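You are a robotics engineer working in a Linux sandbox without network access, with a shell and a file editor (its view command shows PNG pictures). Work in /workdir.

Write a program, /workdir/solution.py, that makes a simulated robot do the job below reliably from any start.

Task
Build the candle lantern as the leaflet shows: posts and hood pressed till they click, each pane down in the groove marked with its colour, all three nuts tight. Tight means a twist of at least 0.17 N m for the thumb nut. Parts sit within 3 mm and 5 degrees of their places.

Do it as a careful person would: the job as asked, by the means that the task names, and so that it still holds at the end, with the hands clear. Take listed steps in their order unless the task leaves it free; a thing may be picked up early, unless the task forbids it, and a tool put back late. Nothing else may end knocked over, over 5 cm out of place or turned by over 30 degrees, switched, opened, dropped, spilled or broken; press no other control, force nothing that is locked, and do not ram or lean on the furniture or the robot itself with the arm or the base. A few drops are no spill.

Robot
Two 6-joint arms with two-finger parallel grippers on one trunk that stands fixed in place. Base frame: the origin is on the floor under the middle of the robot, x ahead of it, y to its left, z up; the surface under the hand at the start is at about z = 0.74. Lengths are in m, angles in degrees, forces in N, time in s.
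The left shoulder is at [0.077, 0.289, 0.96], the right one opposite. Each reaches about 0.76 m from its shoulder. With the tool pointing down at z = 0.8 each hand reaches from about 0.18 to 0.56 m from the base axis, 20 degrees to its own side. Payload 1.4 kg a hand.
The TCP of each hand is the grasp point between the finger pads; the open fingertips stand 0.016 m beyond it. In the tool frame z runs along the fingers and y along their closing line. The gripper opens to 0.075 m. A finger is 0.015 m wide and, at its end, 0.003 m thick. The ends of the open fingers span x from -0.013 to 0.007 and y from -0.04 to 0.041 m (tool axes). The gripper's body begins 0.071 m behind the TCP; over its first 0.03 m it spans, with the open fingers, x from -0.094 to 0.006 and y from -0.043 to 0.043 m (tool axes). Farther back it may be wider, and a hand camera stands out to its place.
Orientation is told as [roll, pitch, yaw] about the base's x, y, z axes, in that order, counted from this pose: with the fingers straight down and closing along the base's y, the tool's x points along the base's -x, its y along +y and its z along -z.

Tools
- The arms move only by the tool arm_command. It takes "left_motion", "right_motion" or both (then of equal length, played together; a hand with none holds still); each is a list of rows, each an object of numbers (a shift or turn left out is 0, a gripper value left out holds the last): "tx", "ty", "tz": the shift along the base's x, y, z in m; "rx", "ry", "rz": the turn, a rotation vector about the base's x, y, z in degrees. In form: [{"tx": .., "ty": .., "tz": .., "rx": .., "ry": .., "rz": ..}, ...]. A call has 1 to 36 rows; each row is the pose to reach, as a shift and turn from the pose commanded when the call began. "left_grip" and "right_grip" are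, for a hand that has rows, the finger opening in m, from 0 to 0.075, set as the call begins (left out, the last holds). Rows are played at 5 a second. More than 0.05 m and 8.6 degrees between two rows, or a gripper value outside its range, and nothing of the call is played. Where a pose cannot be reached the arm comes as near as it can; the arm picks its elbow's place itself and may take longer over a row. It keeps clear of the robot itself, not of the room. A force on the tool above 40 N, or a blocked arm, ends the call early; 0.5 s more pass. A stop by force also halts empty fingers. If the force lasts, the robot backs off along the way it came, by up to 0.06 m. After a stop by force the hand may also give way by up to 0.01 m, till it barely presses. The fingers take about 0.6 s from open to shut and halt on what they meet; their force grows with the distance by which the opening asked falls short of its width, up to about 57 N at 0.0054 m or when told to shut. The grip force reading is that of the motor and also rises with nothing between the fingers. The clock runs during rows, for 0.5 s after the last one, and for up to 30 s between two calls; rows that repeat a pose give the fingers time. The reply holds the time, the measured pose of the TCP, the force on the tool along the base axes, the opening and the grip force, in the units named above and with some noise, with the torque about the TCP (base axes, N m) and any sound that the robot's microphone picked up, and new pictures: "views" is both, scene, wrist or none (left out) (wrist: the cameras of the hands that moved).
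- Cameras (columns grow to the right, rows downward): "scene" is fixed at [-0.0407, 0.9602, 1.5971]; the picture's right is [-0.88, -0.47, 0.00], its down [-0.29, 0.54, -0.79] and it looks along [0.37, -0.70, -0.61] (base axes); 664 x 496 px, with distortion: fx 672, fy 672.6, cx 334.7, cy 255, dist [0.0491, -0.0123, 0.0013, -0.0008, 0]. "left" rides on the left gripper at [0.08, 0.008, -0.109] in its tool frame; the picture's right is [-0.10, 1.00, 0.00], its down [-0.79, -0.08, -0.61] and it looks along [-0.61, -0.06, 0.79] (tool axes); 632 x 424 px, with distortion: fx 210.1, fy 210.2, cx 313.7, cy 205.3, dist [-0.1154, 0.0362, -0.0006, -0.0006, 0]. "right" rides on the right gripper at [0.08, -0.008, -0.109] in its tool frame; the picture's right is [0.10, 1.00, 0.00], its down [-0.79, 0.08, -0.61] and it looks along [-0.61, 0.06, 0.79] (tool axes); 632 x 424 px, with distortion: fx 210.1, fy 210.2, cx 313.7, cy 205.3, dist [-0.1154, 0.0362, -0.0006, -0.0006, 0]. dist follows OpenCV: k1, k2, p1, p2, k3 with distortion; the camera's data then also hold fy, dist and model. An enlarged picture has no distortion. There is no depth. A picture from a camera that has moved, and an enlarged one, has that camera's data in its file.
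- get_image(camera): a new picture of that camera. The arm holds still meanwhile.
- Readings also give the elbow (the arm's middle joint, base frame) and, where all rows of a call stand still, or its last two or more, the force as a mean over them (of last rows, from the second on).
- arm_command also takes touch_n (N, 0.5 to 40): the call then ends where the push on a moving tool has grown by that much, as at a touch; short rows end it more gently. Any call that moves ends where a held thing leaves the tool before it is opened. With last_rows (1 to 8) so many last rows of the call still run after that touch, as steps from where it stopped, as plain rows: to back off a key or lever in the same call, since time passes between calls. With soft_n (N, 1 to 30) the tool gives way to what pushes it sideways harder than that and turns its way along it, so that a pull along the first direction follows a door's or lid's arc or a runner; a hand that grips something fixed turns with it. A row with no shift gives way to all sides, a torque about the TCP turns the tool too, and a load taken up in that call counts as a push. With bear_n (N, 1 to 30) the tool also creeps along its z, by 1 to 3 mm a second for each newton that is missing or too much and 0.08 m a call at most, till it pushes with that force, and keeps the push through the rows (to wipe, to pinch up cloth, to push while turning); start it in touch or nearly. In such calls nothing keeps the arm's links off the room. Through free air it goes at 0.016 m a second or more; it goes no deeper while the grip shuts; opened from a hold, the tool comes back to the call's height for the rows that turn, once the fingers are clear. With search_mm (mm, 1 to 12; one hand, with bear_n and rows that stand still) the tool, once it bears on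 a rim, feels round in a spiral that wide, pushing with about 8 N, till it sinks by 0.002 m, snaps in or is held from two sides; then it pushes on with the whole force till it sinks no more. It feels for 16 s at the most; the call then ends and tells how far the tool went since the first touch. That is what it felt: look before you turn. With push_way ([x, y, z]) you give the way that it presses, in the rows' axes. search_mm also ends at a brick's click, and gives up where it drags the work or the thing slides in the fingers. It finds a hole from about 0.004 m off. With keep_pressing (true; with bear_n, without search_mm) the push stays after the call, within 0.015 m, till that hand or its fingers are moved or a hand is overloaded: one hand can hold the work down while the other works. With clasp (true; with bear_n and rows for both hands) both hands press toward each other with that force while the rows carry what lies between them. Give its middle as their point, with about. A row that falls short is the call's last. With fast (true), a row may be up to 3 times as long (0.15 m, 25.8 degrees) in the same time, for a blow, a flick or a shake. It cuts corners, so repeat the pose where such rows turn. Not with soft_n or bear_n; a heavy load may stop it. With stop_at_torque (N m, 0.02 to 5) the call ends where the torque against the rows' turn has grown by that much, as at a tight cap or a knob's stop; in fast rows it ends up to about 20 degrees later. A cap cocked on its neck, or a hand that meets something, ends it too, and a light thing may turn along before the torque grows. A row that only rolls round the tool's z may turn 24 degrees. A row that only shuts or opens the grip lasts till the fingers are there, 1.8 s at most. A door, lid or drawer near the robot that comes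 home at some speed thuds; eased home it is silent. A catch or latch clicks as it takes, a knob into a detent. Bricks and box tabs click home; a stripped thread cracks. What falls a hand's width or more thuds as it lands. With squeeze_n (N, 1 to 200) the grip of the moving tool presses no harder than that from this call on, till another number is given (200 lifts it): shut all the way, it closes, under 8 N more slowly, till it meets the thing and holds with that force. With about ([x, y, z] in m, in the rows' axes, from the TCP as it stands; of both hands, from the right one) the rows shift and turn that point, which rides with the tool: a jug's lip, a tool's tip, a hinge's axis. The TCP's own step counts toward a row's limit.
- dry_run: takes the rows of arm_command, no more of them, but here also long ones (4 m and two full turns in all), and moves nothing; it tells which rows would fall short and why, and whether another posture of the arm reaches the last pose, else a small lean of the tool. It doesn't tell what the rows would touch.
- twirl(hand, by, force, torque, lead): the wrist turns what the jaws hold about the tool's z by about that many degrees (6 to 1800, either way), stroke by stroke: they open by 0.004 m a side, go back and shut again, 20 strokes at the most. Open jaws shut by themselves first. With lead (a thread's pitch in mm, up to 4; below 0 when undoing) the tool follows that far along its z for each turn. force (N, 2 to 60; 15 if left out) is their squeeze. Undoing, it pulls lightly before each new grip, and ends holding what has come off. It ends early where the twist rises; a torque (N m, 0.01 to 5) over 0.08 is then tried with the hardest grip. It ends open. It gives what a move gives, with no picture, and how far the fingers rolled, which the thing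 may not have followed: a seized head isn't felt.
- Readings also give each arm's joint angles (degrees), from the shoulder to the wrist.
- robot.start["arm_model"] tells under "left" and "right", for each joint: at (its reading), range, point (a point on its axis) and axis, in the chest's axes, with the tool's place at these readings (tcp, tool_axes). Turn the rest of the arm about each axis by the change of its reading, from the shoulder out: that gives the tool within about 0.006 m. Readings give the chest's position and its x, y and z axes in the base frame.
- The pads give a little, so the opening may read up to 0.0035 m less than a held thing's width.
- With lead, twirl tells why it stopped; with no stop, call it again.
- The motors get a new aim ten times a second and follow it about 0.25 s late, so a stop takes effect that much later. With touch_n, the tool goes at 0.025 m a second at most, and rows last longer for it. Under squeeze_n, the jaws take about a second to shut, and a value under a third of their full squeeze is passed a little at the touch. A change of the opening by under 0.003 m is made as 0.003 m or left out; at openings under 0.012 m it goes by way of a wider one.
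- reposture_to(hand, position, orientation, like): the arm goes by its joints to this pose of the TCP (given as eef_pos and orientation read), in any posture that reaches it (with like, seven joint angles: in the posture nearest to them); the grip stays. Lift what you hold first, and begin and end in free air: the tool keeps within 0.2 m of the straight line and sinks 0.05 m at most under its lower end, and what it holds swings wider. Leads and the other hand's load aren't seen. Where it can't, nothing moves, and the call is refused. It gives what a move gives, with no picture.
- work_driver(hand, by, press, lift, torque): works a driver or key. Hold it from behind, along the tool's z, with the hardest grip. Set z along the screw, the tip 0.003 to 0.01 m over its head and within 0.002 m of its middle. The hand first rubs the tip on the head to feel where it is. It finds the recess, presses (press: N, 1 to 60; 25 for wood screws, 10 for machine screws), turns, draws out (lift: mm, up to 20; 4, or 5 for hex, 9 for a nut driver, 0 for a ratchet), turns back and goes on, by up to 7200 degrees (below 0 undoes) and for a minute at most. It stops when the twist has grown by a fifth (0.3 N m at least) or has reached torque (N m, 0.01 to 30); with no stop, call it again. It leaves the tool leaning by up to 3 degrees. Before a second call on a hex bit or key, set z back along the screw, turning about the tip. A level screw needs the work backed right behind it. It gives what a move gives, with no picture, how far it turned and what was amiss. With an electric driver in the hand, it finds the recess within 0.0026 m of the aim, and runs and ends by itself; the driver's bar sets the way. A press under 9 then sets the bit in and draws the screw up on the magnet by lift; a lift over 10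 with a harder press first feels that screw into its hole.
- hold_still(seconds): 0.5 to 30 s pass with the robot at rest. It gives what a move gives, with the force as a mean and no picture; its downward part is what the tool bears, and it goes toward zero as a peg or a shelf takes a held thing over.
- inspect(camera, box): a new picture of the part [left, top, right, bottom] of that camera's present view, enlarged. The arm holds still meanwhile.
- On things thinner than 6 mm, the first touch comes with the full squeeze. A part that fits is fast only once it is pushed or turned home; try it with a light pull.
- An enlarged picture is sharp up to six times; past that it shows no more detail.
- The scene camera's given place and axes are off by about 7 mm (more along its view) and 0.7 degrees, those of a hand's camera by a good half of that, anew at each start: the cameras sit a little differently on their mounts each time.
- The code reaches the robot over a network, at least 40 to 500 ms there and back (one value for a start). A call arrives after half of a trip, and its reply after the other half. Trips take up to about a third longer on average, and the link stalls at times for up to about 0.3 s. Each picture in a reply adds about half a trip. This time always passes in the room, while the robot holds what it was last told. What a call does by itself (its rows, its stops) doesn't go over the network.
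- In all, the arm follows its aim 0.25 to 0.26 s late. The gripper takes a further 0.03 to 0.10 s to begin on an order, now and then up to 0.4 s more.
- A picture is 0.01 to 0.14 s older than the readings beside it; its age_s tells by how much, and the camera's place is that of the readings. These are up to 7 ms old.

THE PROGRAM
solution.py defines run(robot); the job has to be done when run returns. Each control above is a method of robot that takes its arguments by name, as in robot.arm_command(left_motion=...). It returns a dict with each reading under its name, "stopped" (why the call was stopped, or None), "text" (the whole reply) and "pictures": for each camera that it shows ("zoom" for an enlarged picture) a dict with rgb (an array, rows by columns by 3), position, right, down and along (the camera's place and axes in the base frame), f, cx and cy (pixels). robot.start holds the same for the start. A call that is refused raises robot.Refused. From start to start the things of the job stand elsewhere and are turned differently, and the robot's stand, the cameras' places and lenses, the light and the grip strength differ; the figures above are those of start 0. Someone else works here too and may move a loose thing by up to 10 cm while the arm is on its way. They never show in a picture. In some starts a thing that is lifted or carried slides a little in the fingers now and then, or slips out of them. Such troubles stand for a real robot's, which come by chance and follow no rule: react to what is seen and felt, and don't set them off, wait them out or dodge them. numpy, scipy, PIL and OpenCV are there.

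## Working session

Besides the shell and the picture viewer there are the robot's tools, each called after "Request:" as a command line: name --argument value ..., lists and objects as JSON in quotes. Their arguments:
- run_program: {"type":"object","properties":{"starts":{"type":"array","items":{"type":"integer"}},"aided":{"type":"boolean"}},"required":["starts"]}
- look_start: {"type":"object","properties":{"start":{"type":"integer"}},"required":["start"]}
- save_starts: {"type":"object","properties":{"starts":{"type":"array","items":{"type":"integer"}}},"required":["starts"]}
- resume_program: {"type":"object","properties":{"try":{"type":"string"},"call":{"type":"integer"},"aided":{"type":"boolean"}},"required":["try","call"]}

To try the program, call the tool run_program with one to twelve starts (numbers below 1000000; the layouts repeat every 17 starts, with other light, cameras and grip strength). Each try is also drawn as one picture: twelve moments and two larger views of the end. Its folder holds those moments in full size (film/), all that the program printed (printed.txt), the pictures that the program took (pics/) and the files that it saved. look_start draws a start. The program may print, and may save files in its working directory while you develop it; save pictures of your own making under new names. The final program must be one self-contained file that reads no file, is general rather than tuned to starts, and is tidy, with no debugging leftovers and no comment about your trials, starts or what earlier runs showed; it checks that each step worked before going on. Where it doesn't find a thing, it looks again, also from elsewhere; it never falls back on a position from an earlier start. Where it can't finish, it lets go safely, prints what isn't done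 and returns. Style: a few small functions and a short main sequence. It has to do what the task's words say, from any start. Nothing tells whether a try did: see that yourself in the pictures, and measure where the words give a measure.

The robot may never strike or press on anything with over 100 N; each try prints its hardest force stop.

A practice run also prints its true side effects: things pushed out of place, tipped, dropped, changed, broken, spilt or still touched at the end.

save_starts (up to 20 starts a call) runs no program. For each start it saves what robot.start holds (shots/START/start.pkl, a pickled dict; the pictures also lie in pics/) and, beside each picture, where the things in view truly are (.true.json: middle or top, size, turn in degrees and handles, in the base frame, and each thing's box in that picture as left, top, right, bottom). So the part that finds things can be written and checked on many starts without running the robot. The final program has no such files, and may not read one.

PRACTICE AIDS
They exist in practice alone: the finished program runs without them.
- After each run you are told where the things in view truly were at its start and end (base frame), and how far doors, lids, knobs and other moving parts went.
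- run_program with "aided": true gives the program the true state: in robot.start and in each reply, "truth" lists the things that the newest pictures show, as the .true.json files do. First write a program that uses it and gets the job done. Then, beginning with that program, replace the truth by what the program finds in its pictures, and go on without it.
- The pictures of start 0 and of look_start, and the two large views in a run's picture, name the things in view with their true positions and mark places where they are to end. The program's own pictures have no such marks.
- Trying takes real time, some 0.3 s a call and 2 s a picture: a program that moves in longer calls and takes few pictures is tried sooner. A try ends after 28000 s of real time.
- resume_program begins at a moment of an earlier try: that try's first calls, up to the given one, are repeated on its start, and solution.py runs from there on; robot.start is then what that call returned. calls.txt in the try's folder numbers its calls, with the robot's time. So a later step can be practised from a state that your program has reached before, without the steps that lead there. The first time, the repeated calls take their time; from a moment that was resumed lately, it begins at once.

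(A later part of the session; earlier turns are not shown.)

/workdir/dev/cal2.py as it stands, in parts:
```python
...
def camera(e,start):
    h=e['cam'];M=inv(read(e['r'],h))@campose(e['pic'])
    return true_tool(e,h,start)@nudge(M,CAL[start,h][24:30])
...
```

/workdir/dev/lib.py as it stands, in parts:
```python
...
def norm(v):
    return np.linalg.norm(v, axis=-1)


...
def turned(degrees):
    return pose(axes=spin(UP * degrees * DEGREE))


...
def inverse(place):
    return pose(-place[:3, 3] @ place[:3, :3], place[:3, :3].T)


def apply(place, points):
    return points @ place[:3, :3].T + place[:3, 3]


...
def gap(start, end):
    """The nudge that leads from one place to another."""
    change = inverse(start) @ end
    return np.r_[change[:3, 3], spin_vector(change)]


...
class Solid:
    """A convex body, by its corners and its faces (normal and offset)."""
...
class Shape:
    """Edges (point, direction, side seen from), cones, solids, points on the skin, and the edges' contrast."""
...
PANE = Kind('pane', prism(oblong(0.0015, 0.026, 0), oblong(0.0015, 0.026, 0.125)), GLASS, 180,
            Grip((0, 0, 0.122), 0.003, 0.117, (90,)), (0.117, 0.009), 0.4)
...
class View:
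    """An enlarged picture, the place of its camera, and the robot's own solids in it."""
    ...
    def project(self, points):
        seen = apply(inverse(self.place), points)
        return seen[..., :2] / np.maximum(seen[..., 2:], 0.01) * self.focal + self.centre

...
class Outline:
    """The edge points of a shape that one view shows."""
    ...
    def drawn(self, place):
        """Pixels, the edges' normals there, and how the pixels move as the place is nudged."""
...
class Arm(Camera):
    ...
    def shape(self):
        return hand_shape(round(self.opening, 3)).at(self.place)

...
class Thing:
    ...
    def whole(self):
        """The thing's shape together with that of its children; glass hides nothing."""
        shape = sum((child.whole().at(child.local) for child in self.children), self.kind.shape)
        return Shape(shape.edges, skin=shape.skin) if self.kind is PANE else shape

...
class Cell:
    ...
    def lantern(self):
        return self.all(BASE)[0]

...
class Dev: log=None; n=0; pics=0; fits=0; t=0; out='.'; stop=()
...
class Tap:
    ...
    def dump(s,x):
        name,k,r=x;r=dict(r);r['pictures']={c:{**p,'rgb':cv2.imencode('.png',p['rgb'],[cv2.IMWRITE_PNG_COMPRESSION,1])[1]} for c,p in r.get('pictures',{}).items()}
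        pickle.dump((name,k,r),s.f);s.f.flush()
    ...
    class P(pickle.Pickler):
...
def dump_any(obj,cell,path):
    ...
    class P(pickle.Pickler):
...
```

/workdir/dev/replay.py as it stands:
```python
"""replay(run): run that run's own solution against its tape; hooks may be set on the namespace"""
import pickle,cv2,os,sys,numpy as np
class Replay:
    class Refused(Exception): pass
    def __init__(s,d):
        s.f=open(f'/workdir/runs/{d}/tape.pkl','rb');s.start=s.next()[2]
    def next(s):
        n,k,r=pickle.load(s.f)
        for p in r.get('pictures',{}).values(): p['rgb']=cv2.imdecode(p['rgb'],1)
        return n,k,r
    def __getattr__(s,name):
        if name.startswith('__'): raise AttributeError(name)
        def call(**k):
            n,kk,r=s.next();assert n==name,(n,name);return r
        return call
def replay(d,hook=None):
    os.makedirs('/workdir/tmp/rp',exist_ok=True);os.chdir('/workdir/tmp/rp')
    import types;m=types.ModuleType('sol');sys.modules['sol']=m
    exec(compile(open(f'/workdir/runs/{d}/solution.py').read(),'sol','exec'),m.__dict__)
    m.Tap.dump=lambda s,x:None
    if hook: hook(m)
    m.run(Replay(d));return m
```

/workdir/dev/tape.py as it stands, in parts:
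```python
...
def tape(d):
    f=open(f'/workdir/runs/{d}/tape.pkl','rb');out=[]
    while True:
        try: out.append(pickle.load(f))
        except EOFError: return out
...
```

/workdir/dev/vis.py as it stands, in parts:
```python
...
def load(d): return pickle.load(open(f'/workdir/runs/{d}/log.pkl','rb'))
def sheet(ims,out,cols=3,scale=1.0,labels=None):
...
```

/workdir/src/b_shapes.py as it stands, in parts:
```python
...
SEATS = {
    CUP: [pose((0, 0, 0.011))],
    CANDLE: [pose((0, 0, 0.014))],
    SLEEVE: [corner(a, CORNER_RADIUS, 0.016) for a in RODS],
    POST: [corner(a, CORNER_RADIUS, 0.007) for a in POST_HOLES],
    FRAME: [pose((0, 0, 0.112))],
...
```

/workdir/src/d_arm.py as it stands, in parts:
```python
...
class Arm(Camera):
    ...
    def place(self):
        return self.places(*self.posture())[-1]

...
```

View /workdir/tmp/a.png

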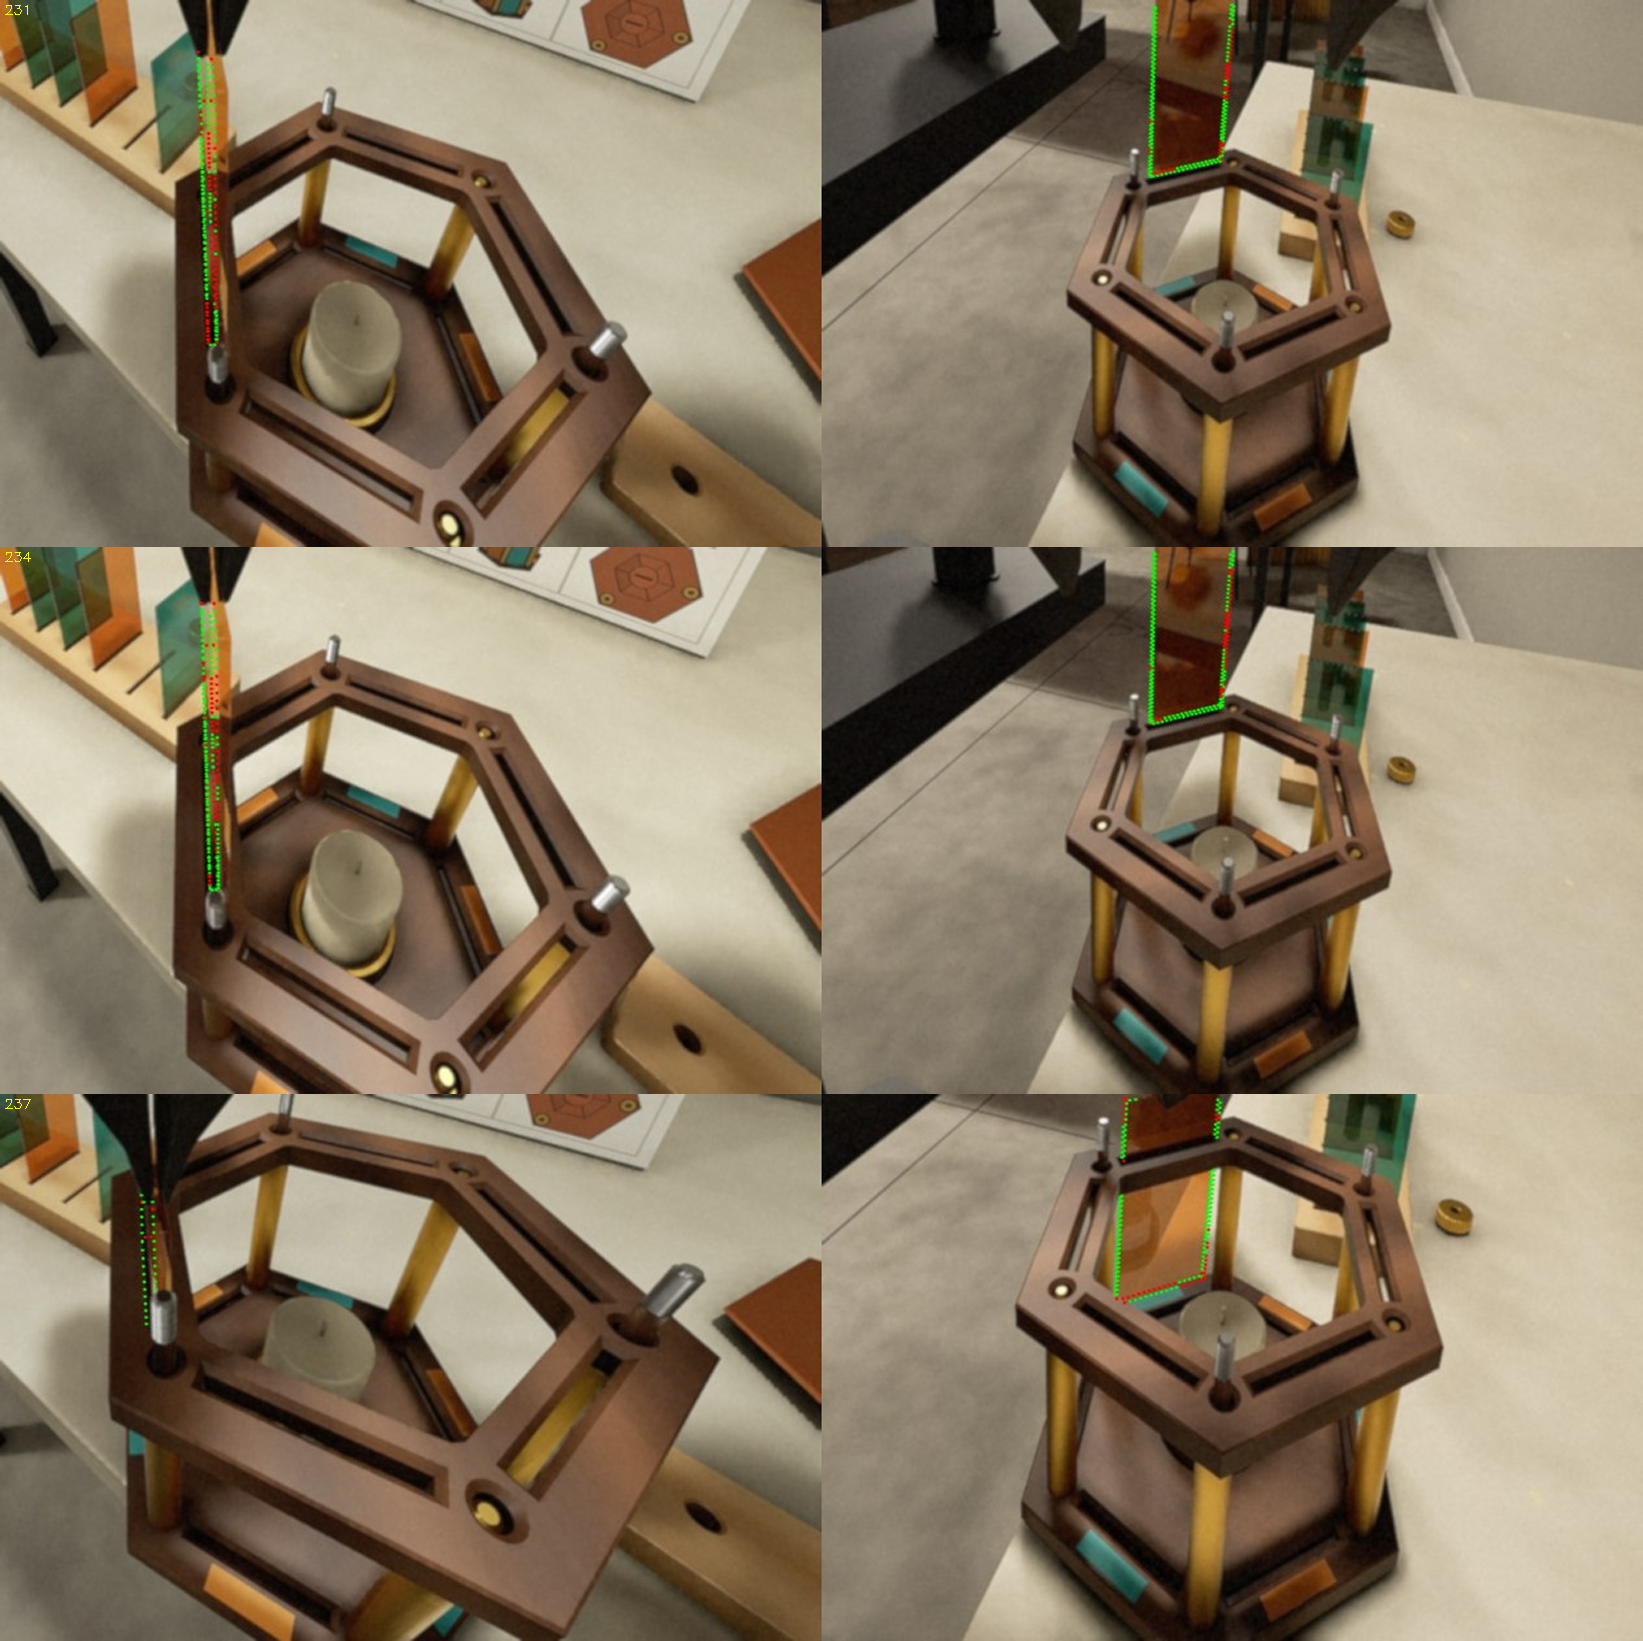

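```bash
cd /workdir/dev && python3 - <<'E'
import pickle,cv2,numpy as np,vis
f=open('/workdir/runs/016_start3/tape.pkl','rb');i=0;P={}
while True:
    try: n,k,r=pickle.load(f)
    except EOFError: break
    if n=='inspect' and i>405 and k['camera']=='right':
        p=r['pictures']['zoom'];p['rgb']=cv2.imdecode(p['rgb'],1);P[i]=p
    i+=1
print(list(P))
def K(p): return np.array([[p['f'],0,p['cx']],[0,p['f'],p['cy']],[0,0,1]])
def R(p): return np.c_[p['right'],p['down'],p['along']]
ref=P[431];out=[]
for i in (427,431,434,471):
    p=P[i];H=np.diag([2,2,1])@K(ref)@R(ref).T@R(p)@np.linalg.inv(K(p))
    out.append(cv2.warpPerspective(p['rgb'],H,(1264,848),flags=cv2.INTER_CUBIC)[::-1,::-1][:,250:1050].copy())
vis.sheet(out,'a.png',2,1,[427,431,434,471])
E
```

```text
[412, 415, 418, 421, 424, 427, 431, 434, 437, 440, 443, 446, 449, 452, 455, 458, 461, 464, 471, 474]
```

View /workdir/tmp/a.png

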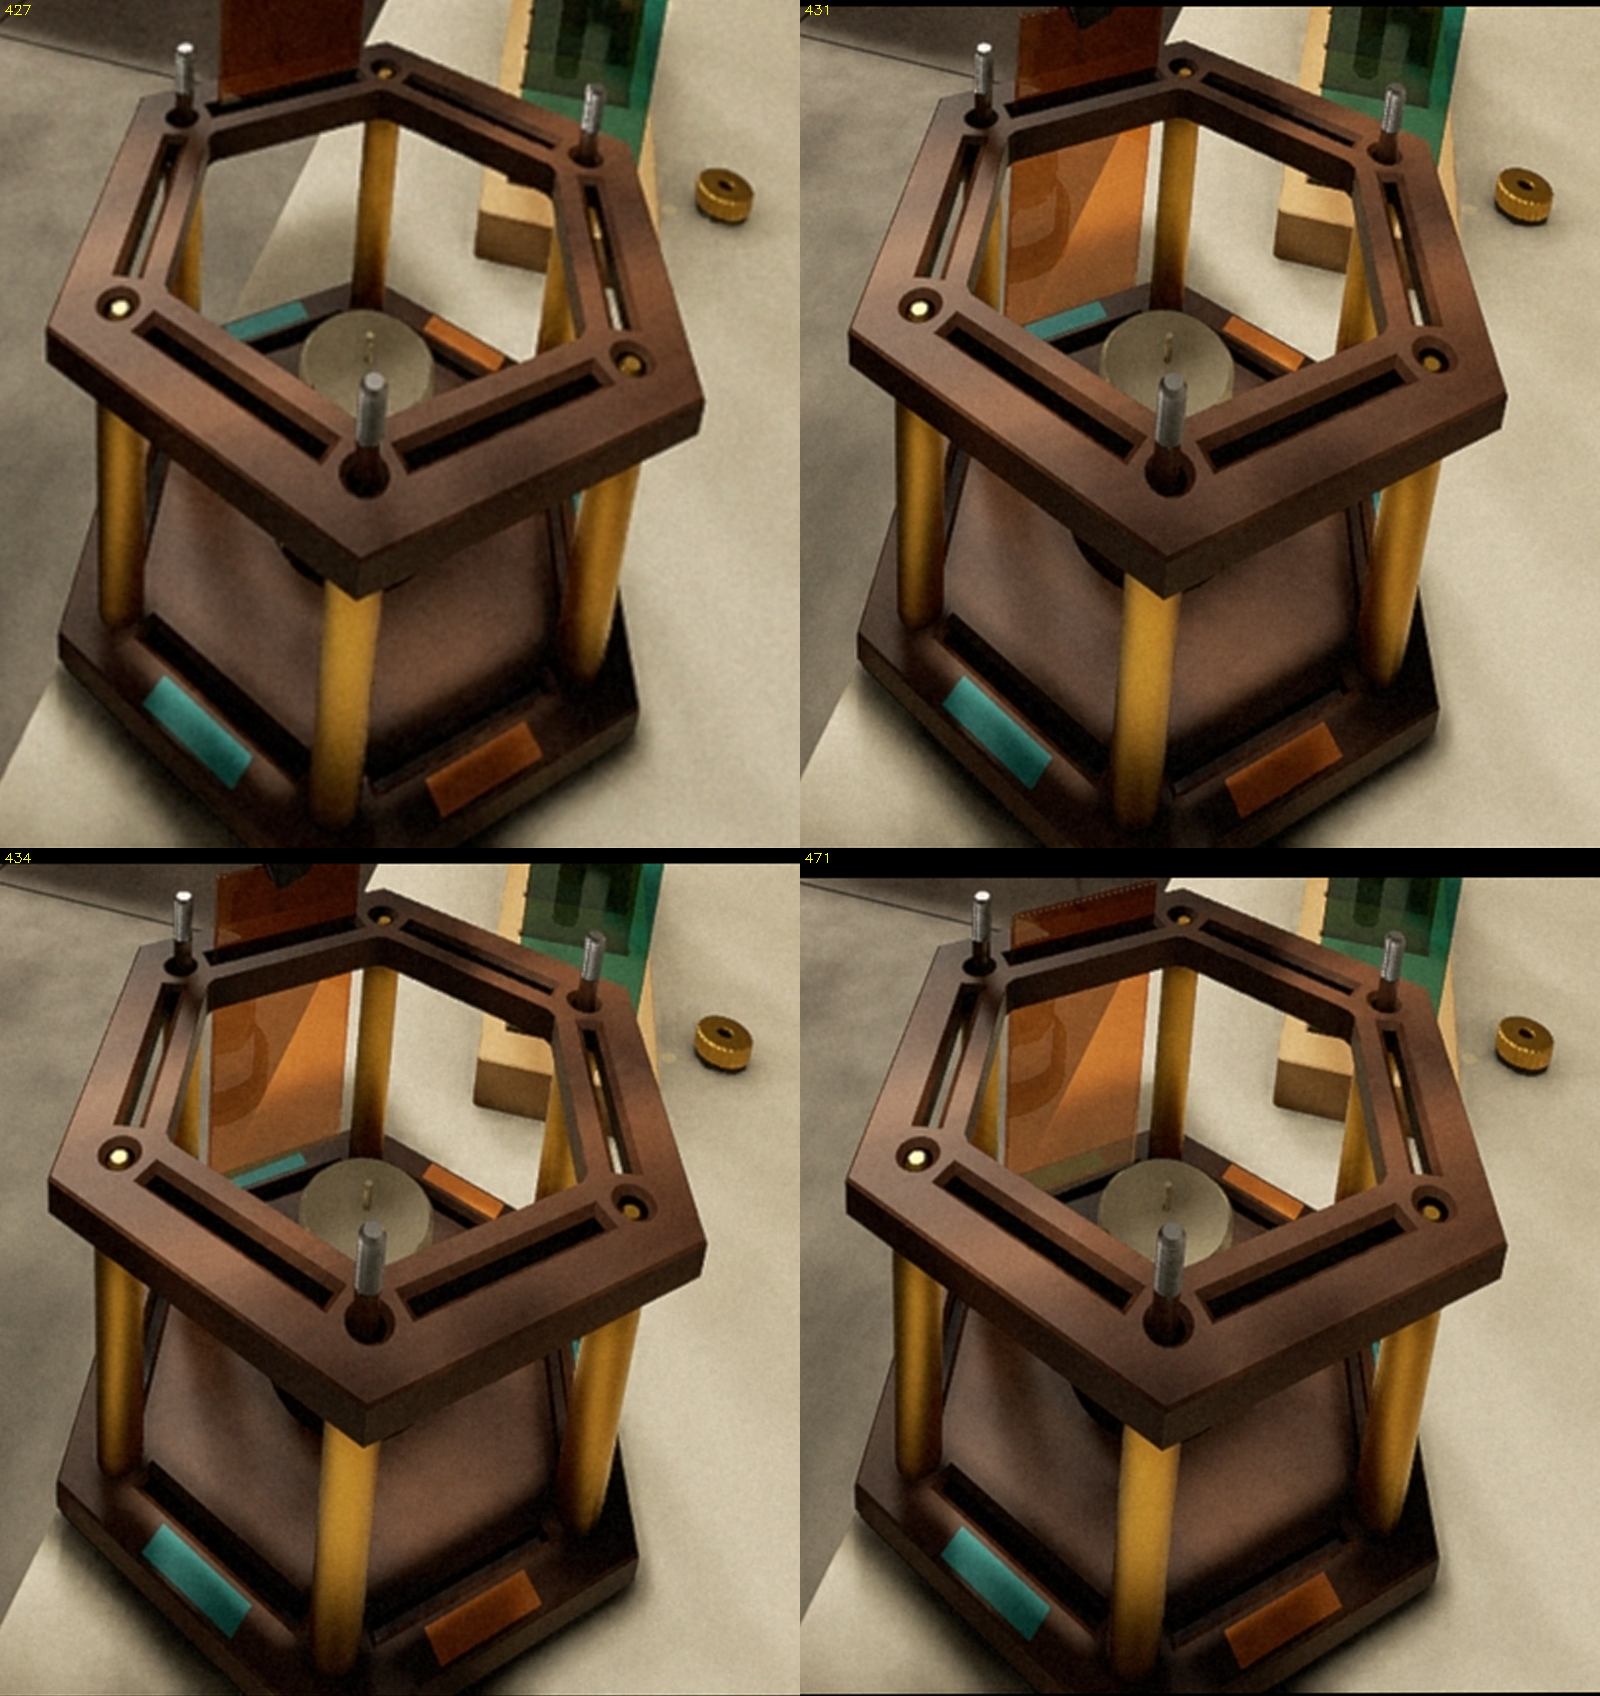

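```bash
cd /workdir/dev && cat d4.py; cat vis.py | head -30; cat > p1.py <<'E'
import replay,cv2,numpy as np,vis,sys
out=[]
def hook(m):
    meas=m.measure;st={}
    def measure(cell,thing):
        if thing.kind is m.PANE and 'local' not in st: st['local']=thing.local.copy()
        look=cell.look;vs=[]
        def lk(*a):
            v=look(*a);vs.append((v,v.place.copy()));return v
        cell.look=lk;meas(cell,thing);del cell.look
        if thing.kind is m.PANE and isinstance(thing.parent,m.Arm):
            (v,p0),(w,_)=vs
            guess=v.place@m.inverse(p0)@thing.parent.place@st['local']
            seat=cell.lantern.place@m.SEATS[m.PANE][0]
            seat=min([cell.lantern.place@s@m.turned(a) for s in m.SEATS[m.PANE] for a in (0,180)],key=lambda s:m.norm(m.gap(s,guess)*(10,10,0,1,1,1)))
            g=m.gap(seat,guess);f=m.gap(seat,thing.place)
            print(m.Dev.n,(g[:3]*1e3).round(1),(g[3:]/m.DEGREE).round(1),'fit',(f[:3]*1e3).round(1),(f[3:]/m.DEGREE).round(1))
            out.append((m.Dev.n,vs,guess,thing.place,seat))
    m.measure=measure
m=replay.replay('016_start3',hook)
m.dump_any.__globals__
import pickle
class C: scene=None
for n,vs,*_ in out:
    for v,_p in vs: v.maps={};v.camera=v.camera.name if not isinstance(v.camera,str) else v.camera;v.hiders=[(h.corners,h.faces) for h in v.hiders]
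pickle.dump([(n,[v.__dict__ for v,_ in vs],g,p,s) for n,vs,g,p,s in out],open('/workdir/tmp/panes.pkl','wb'))
E
time python3 p1.py
```

```text
from replay import *
import vis
def hook(m):
    c=m.candidates
    def cand(cell,views,thing,*a):
        if thing.kind is m.CANDLE:
            m.dump_any((cell,views),cell,'/workdir/tmp/candle.pkl');raise SystemExit
        return c(cell,views,thing,*a)
    m.candidates=cand
replay(sys.argv[1],hook)
import pickle,numpy as np,cv2
def load(d): return pickle.load(open(f'/workdir/runs/{d}/log.pkl','rb'))
def sheet(ims,out,cols=3,scale=1.0,labels=None):
    ims=[cv2.resize(i,None,fx=scale,fy=scale,interpolation=cv2.INTER_AREA if scale<1 else cv2.INTER_CUBIC) for i in ims]
    h=max(i.shape[0] for i in ims);w=max(i.shape[1] for i in ims)
    S=np.zeros((h*((len(ims)+cols-1)//cols),w*cols,3),np.uint8)
    for k,i in enumerate(ims):
        i=i.copy()
        if labels: cv2.putText(i,str(labels[k]),(4,14),0,.45,(255,255,0),1)
        S[k//cols*h:k//cols*h+i.shape[0],k%cols*w:k%cols*w+i.shape[1]]=i
    cv2.imwrite('/workdir/tmp/'+out,S[...,::-1])
def plot(panels,out='a.png',cols=3,w=400,h=260,titles=None):
    ims=[]
    for k,curves in enumerate(panels):
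        im=np.full((h,w,3),255,np.uint8);curves=[np.c_[np.arange(len(c)),c] if np.ndim(c)==1 else np.array(c) for c in curves]
        A=np.concatenate(curves);lo,hi=A.min(0),A.max(0)+1e-9
        for c,col in zip(curves,[(0,0,0),(255,0,0),(0,0,255),(0,160,0),(200,0,200),(0,180,180)]*5):
            P=((c-lo)/(hi-lo)*(w-20,-(h-40))+(10,h-10)).round().astype('i4')
            cv2.polylines(im,[P],False,col,1,cv2.LINE_AA)
            if len(P)<200:
                for p in P: cv2.circle(im,tuple(int(v) for v in p),1,col,-1)
        cv2.putText(im,f"{titles[k] if titles else k} x[{lo[0]:.3g},{hi[0]:.3g}] y[{lo[1]:.3g},{hi[1]:.3g}]",(4,14),0,.45,(0,0,0),1);ims.append(im)
    sheet(ims,out,cols)
412 [  0.5   1.2 129.1] [-0.1 -0.4  0.2] fit [ -1.2   1.8 127.2] [-0.4 -1.5 -0.8]
415 [  3.1  -0.7 128.3] [-0.1  0.3  2.8] fit [  2.6  -0.4 127.9] [0.1 0.6 1.8]
418 [  1.8  -2.5 121.4] [-0.3 -0.1  0.8] fit [ -1.3  -1.4 118.7] [-0.1  0.4 -3.7]
421 [  4.5  -2.8 125.9] [-0.4 -0.8  1.9] fit [  2.8  -1.8 123. ] [-0.4 -1.4 -0.9]
424 [  0.5   0.1 123.1] [-0.1  0.6  2.8] fit [ -2.2   0.9 118.8] [-0.   1.  -1.6]
427 [  1.6  -0.5 121.8] [0.  0.1 3.8] fit [ -0.7   0.8 118.5] [ 0.1  0.2 -0.3]
431 [ 0.6  2.  27. ] [1.  0.  2.6] fit [-2.4 -1.  23.2] [-1.1  0.2 -2.2]
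434 [-0.3  3.5 22.8] [2.3 0.5 2.7] fit [-2.3  0.7 21.3] [-0.   0.1 -1.5]
437 [-0.6  4.4 22.7] [2.5 0.6 2.8] fit [-2.4  0.9 21.1] [ 0.1  0.  -1.3]
440 [-0.7  4.1 21.2] [2.5 0.6 2.7] fit [-2.1  0.7 20.9] [ 0.4  0.5 -1. ]
443 [-0.4  3.8 20.2] [2.5 0.5 2.6] fit [-0.6  0.1 16.5] [-0.1 -0.8 -1.6]
446 [ 0.1  4.6 11.9] [2.6 0.1 2.9] fit [-2.5  1.5  9.1] [ 0.6  0.2 -1.7]
449 [-1.3  3.8 13.5] [2.6 0.7 3. ] fit [-3.5  0.3 11. ] [-0.   0.7 -2.1]
452 [-3.5  3.5 13.5] [2.7 2.1 2.8] fit [-5.3 -0.1 10.4] [-0.4  1.7 -2.2]
455 [-3.9  3.6 14.4] [2.6 2.1 2.9] fit [-5.1 -0.3 11.5] [-0.3  1.7 -2.4]
458 [-2.6  3.4 14.6] [2.8 1.6 2.9] fit [-3.5 -0.3 11.9] [-0.   0.8 -1.4]
461 [-2.7  3.3 14.7] [2.8 1.7 2.9] fit [-3.6 -0.3 12. ] [-0.   0.8 -1.5]
464 [-3.   3.6 11.4] [2.5 1.9 2.5] fit [-5.5  0.7  7.6] [ 0.4  1.9 -2.9]
):
  File "sol", line 1791, in run
  File "sol", line 1697, in build
  File "sol", line 1690, in install
  File "sol", line 1603, in insert
  File "sol", line 1073, in travel
sol.Trouble: no free way

real	1m29.552s
user	1m47.878s
sys	0m0.706s
```

```bash
cd /workdir/dev && cat > p2.py <<'E'
from lib import *
import vis
Dev.out='/workdir/tmp'
data=pickle.load(open('/workdir/tmp/panes.pkl','rb'))
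class Cam: pass
def mk(d):
    v=View.__new__(View);v.__dict__.update(d);v.hiders=[Solid(*h) for h in v.hiders];c=Cam();c.name=v.camera;v.camera=c;return v
data=[(n,[mk(d) for d in vs],g,p,s) for n,vs,g,p,s in data]
if __name__=='__main__':
  ims=[]
  for n,vs,g,p,s in (data[0],data[5],data[7]):
    v=vs[0];px=v.project(apply(g,PANE.shape.skin));lo=np.clip(px.min(0)-25,0,None).astype(int);hi=(px.max(0)+25).astype(int)
    raw=(np.sqrt(v.light)**.8*255).astype('u1');S=3
    crop=cv2.resize(raw[lo[1]:hi[1],lo[0]:hi[0]],None,fx=S,fy=S,interpolation=cv2.INTER_CUBIC);ims.append(crop[::-1,::-1].copy())
    c2=crop.copy()
    for u in Outline(v,PANE.whole() if 0 else Shape(PANE.shape.edges),g).drawn(g)[0]: cv2.circle(c2,tuple(np.round((u-lo+.5)*S-.5).astype(int).tolist()),1,(0,255,0),-1)
    ims.append(c2[::-1,::-1].copy())
  vis.sheet(ims,'a.png',6,1)
E
python3 p2.py
```

```text
(no output)
```

View /workdir/tmp/a.png

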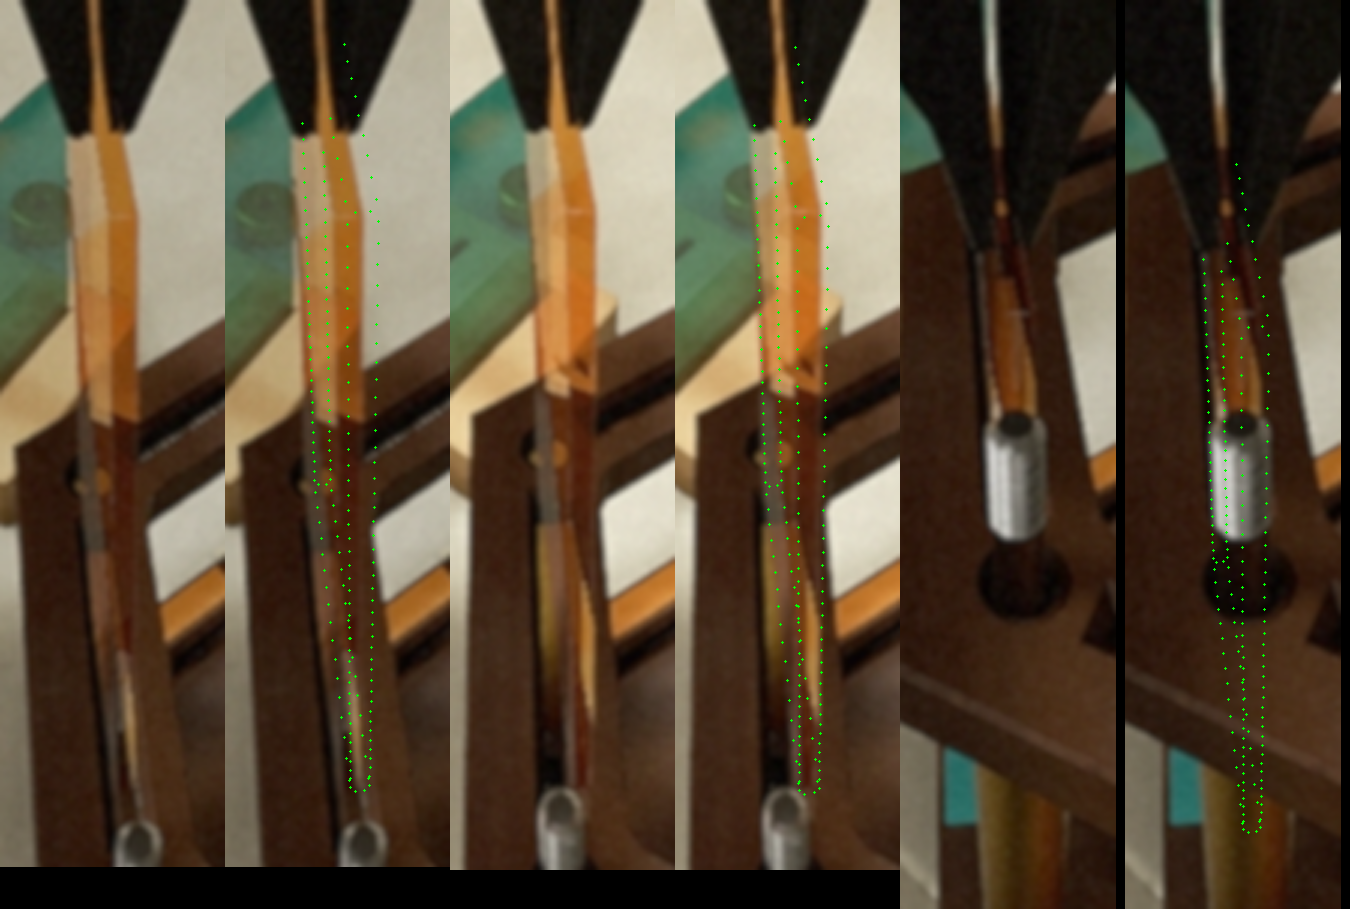

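```bash
cd /workdir/dev && python3 - <<'E'
import pickle,cv2,numpy as np
f=open('/workdir/runs/016_start3/tape.pkl','rb');i=0
while True:
    try: n,k,r=pickle.load(f)
    except EOFError: break
    if i in range(408,419):
        print(i,n,k.get('camera'),r.get('time_s'),r.get('left_eef_pos'),r.get('left_orientation'),[ (p.get('age_s'),p['position']) for p in r['pictures'].values()])
    if i==411: print(list(r),r['text'])
    i+=1
E
cat ../tmp/stop.txt; cat ../tmp/resume.txt; cat world.py | head -40
```

```text
408 arm_command None 831.6 [0.4669, 0.2833, 0.9126] [2.5, -18.1, 0.4] []
409 arm_command None 838.0 [0.3735, 0.1398, 1.0099] [0.0, -18.6, 41.0] []
410 arm_command None 844.1 [0.3734, 0.14, 1.0089] [0.2, -18.5, 40.9] []
411 inspect left None None None [(0.048, array([0.284 , 0.0739, 1.0872]))]
['stopped', 'text', '1.90 times; it has an f, cx and cy of its own', 'pictures'] 1.90 times; it has an f, cx and cy of its own
412 inspect right None None None [(0.026, array([ 0.4493, -0.1336,  1.0786]))]
413 arm_command None 847.1 [0.3746, 0.1342, 1.0093] [0.7, -18.6, 43.3] []
414 inspect left None None None [(0.028, array([0.2891, 0.0636, 1.0878]))]
415 inspect right None None None [(0.04, array([ 0.4493, -0.1335,  1.0786]))]
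416 arm_command None 850.3 [0.3727, 0.137, 1.0025] [0.2, -18.4, 41.7] []
417 inspect left None None None [(0.043, array([0.2845, 0.0698, 1.0811]))]
418 inspect right None None None [(0.035, array([ 0.449 , -0.1338,  1.0794]))]
roof
from lib import *
import lib,json
class R:
    def __init__(s,k): s.start=pickle.load(open(f'/workdir/shots/{k}/start.pkl','rb'))
    def reposture_to(s,**k): return s.start
    def inspect(s,camera,box):
        p=s.start['pictures'][camera];K=np.array([[p['f'],0,p['cx']],[0,p['f'],p['cy']],[0,0,1]])
        return dict(pictures=dict(zoom={**p,'rgb':cv2.undistort(p['rgb'],K,np.array(p['dist']))}))
Dev.out='/workdir/tmp'
def world(k):
    cell=Cell(R(k));T={}
    for c in ('scene','left','right'):
        for t in json.load(open(f'/workdir/shots/{k}/pics/000_{c}.true.json'))['things']: T[t['name'],tuple(t['centre'])]=t
    g=lambda n:[t for (m,_),t in T.items() if n in m]
    for n,kind,off in (('lantern base',BASE,0),('copper roof',ROOF,0),('slotted frame',FRAME,0),('candle cup',CUP,0),('lantern candle',CANDLE,0),('thumb nut',NUT,0)):
        for t in g(n): cell.things.append(Thing(kind,standing(t['centre'],t['yaw']+off)))
    P=np.array([t['centre'] for t in g('pane')]);assert len(P)==6
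    cell.things+=new_thing(PANE_RACK,standing(P.mean(0),g('pane')[0]['yaw']+90)).family()
    S=np.array([t['centre'] for t in g('sleeve')]);yaw=g('sleeve')[0]['yaw']+90;assert len(S)==3
    cell.things+=new_thing(POST_RACK,standing(S.mean(0),yaw)@pose((0,1.5*PITCH,0))).family()
    find_edge(cell,[cell.look(c,np.array([.4,0,.74]),1) for c in (cell.scene,*cell.arms)])
    return cell
if __name__=='__main__':
  for k in range(17):
    try: c=world(k)
    except AssertionError: print(k,'?');continue
    sk=lambda kind:apply(c.all(kind)[0].place,kind.shape.skin)
    a,b=sk(PANE_RACK),sk(POST_RACK)
    print(k,'edge %.3f'%c.edge,'gap y %.3f %.3f'%(b[:,1].max(),a[:,1].min()),'rack x',a[a[:,1].argmin(),0].round(2),b[b[:,1].argmax(),0].round(2),*[(n.name,c.all(n)[0].place[:2,3].round(2).tolist()) for n in (BASE,ROOF,FRAME,CUP,CANDLE) if c.all(n)])cat: ../tmp/resume.txt: No such file or directory
```

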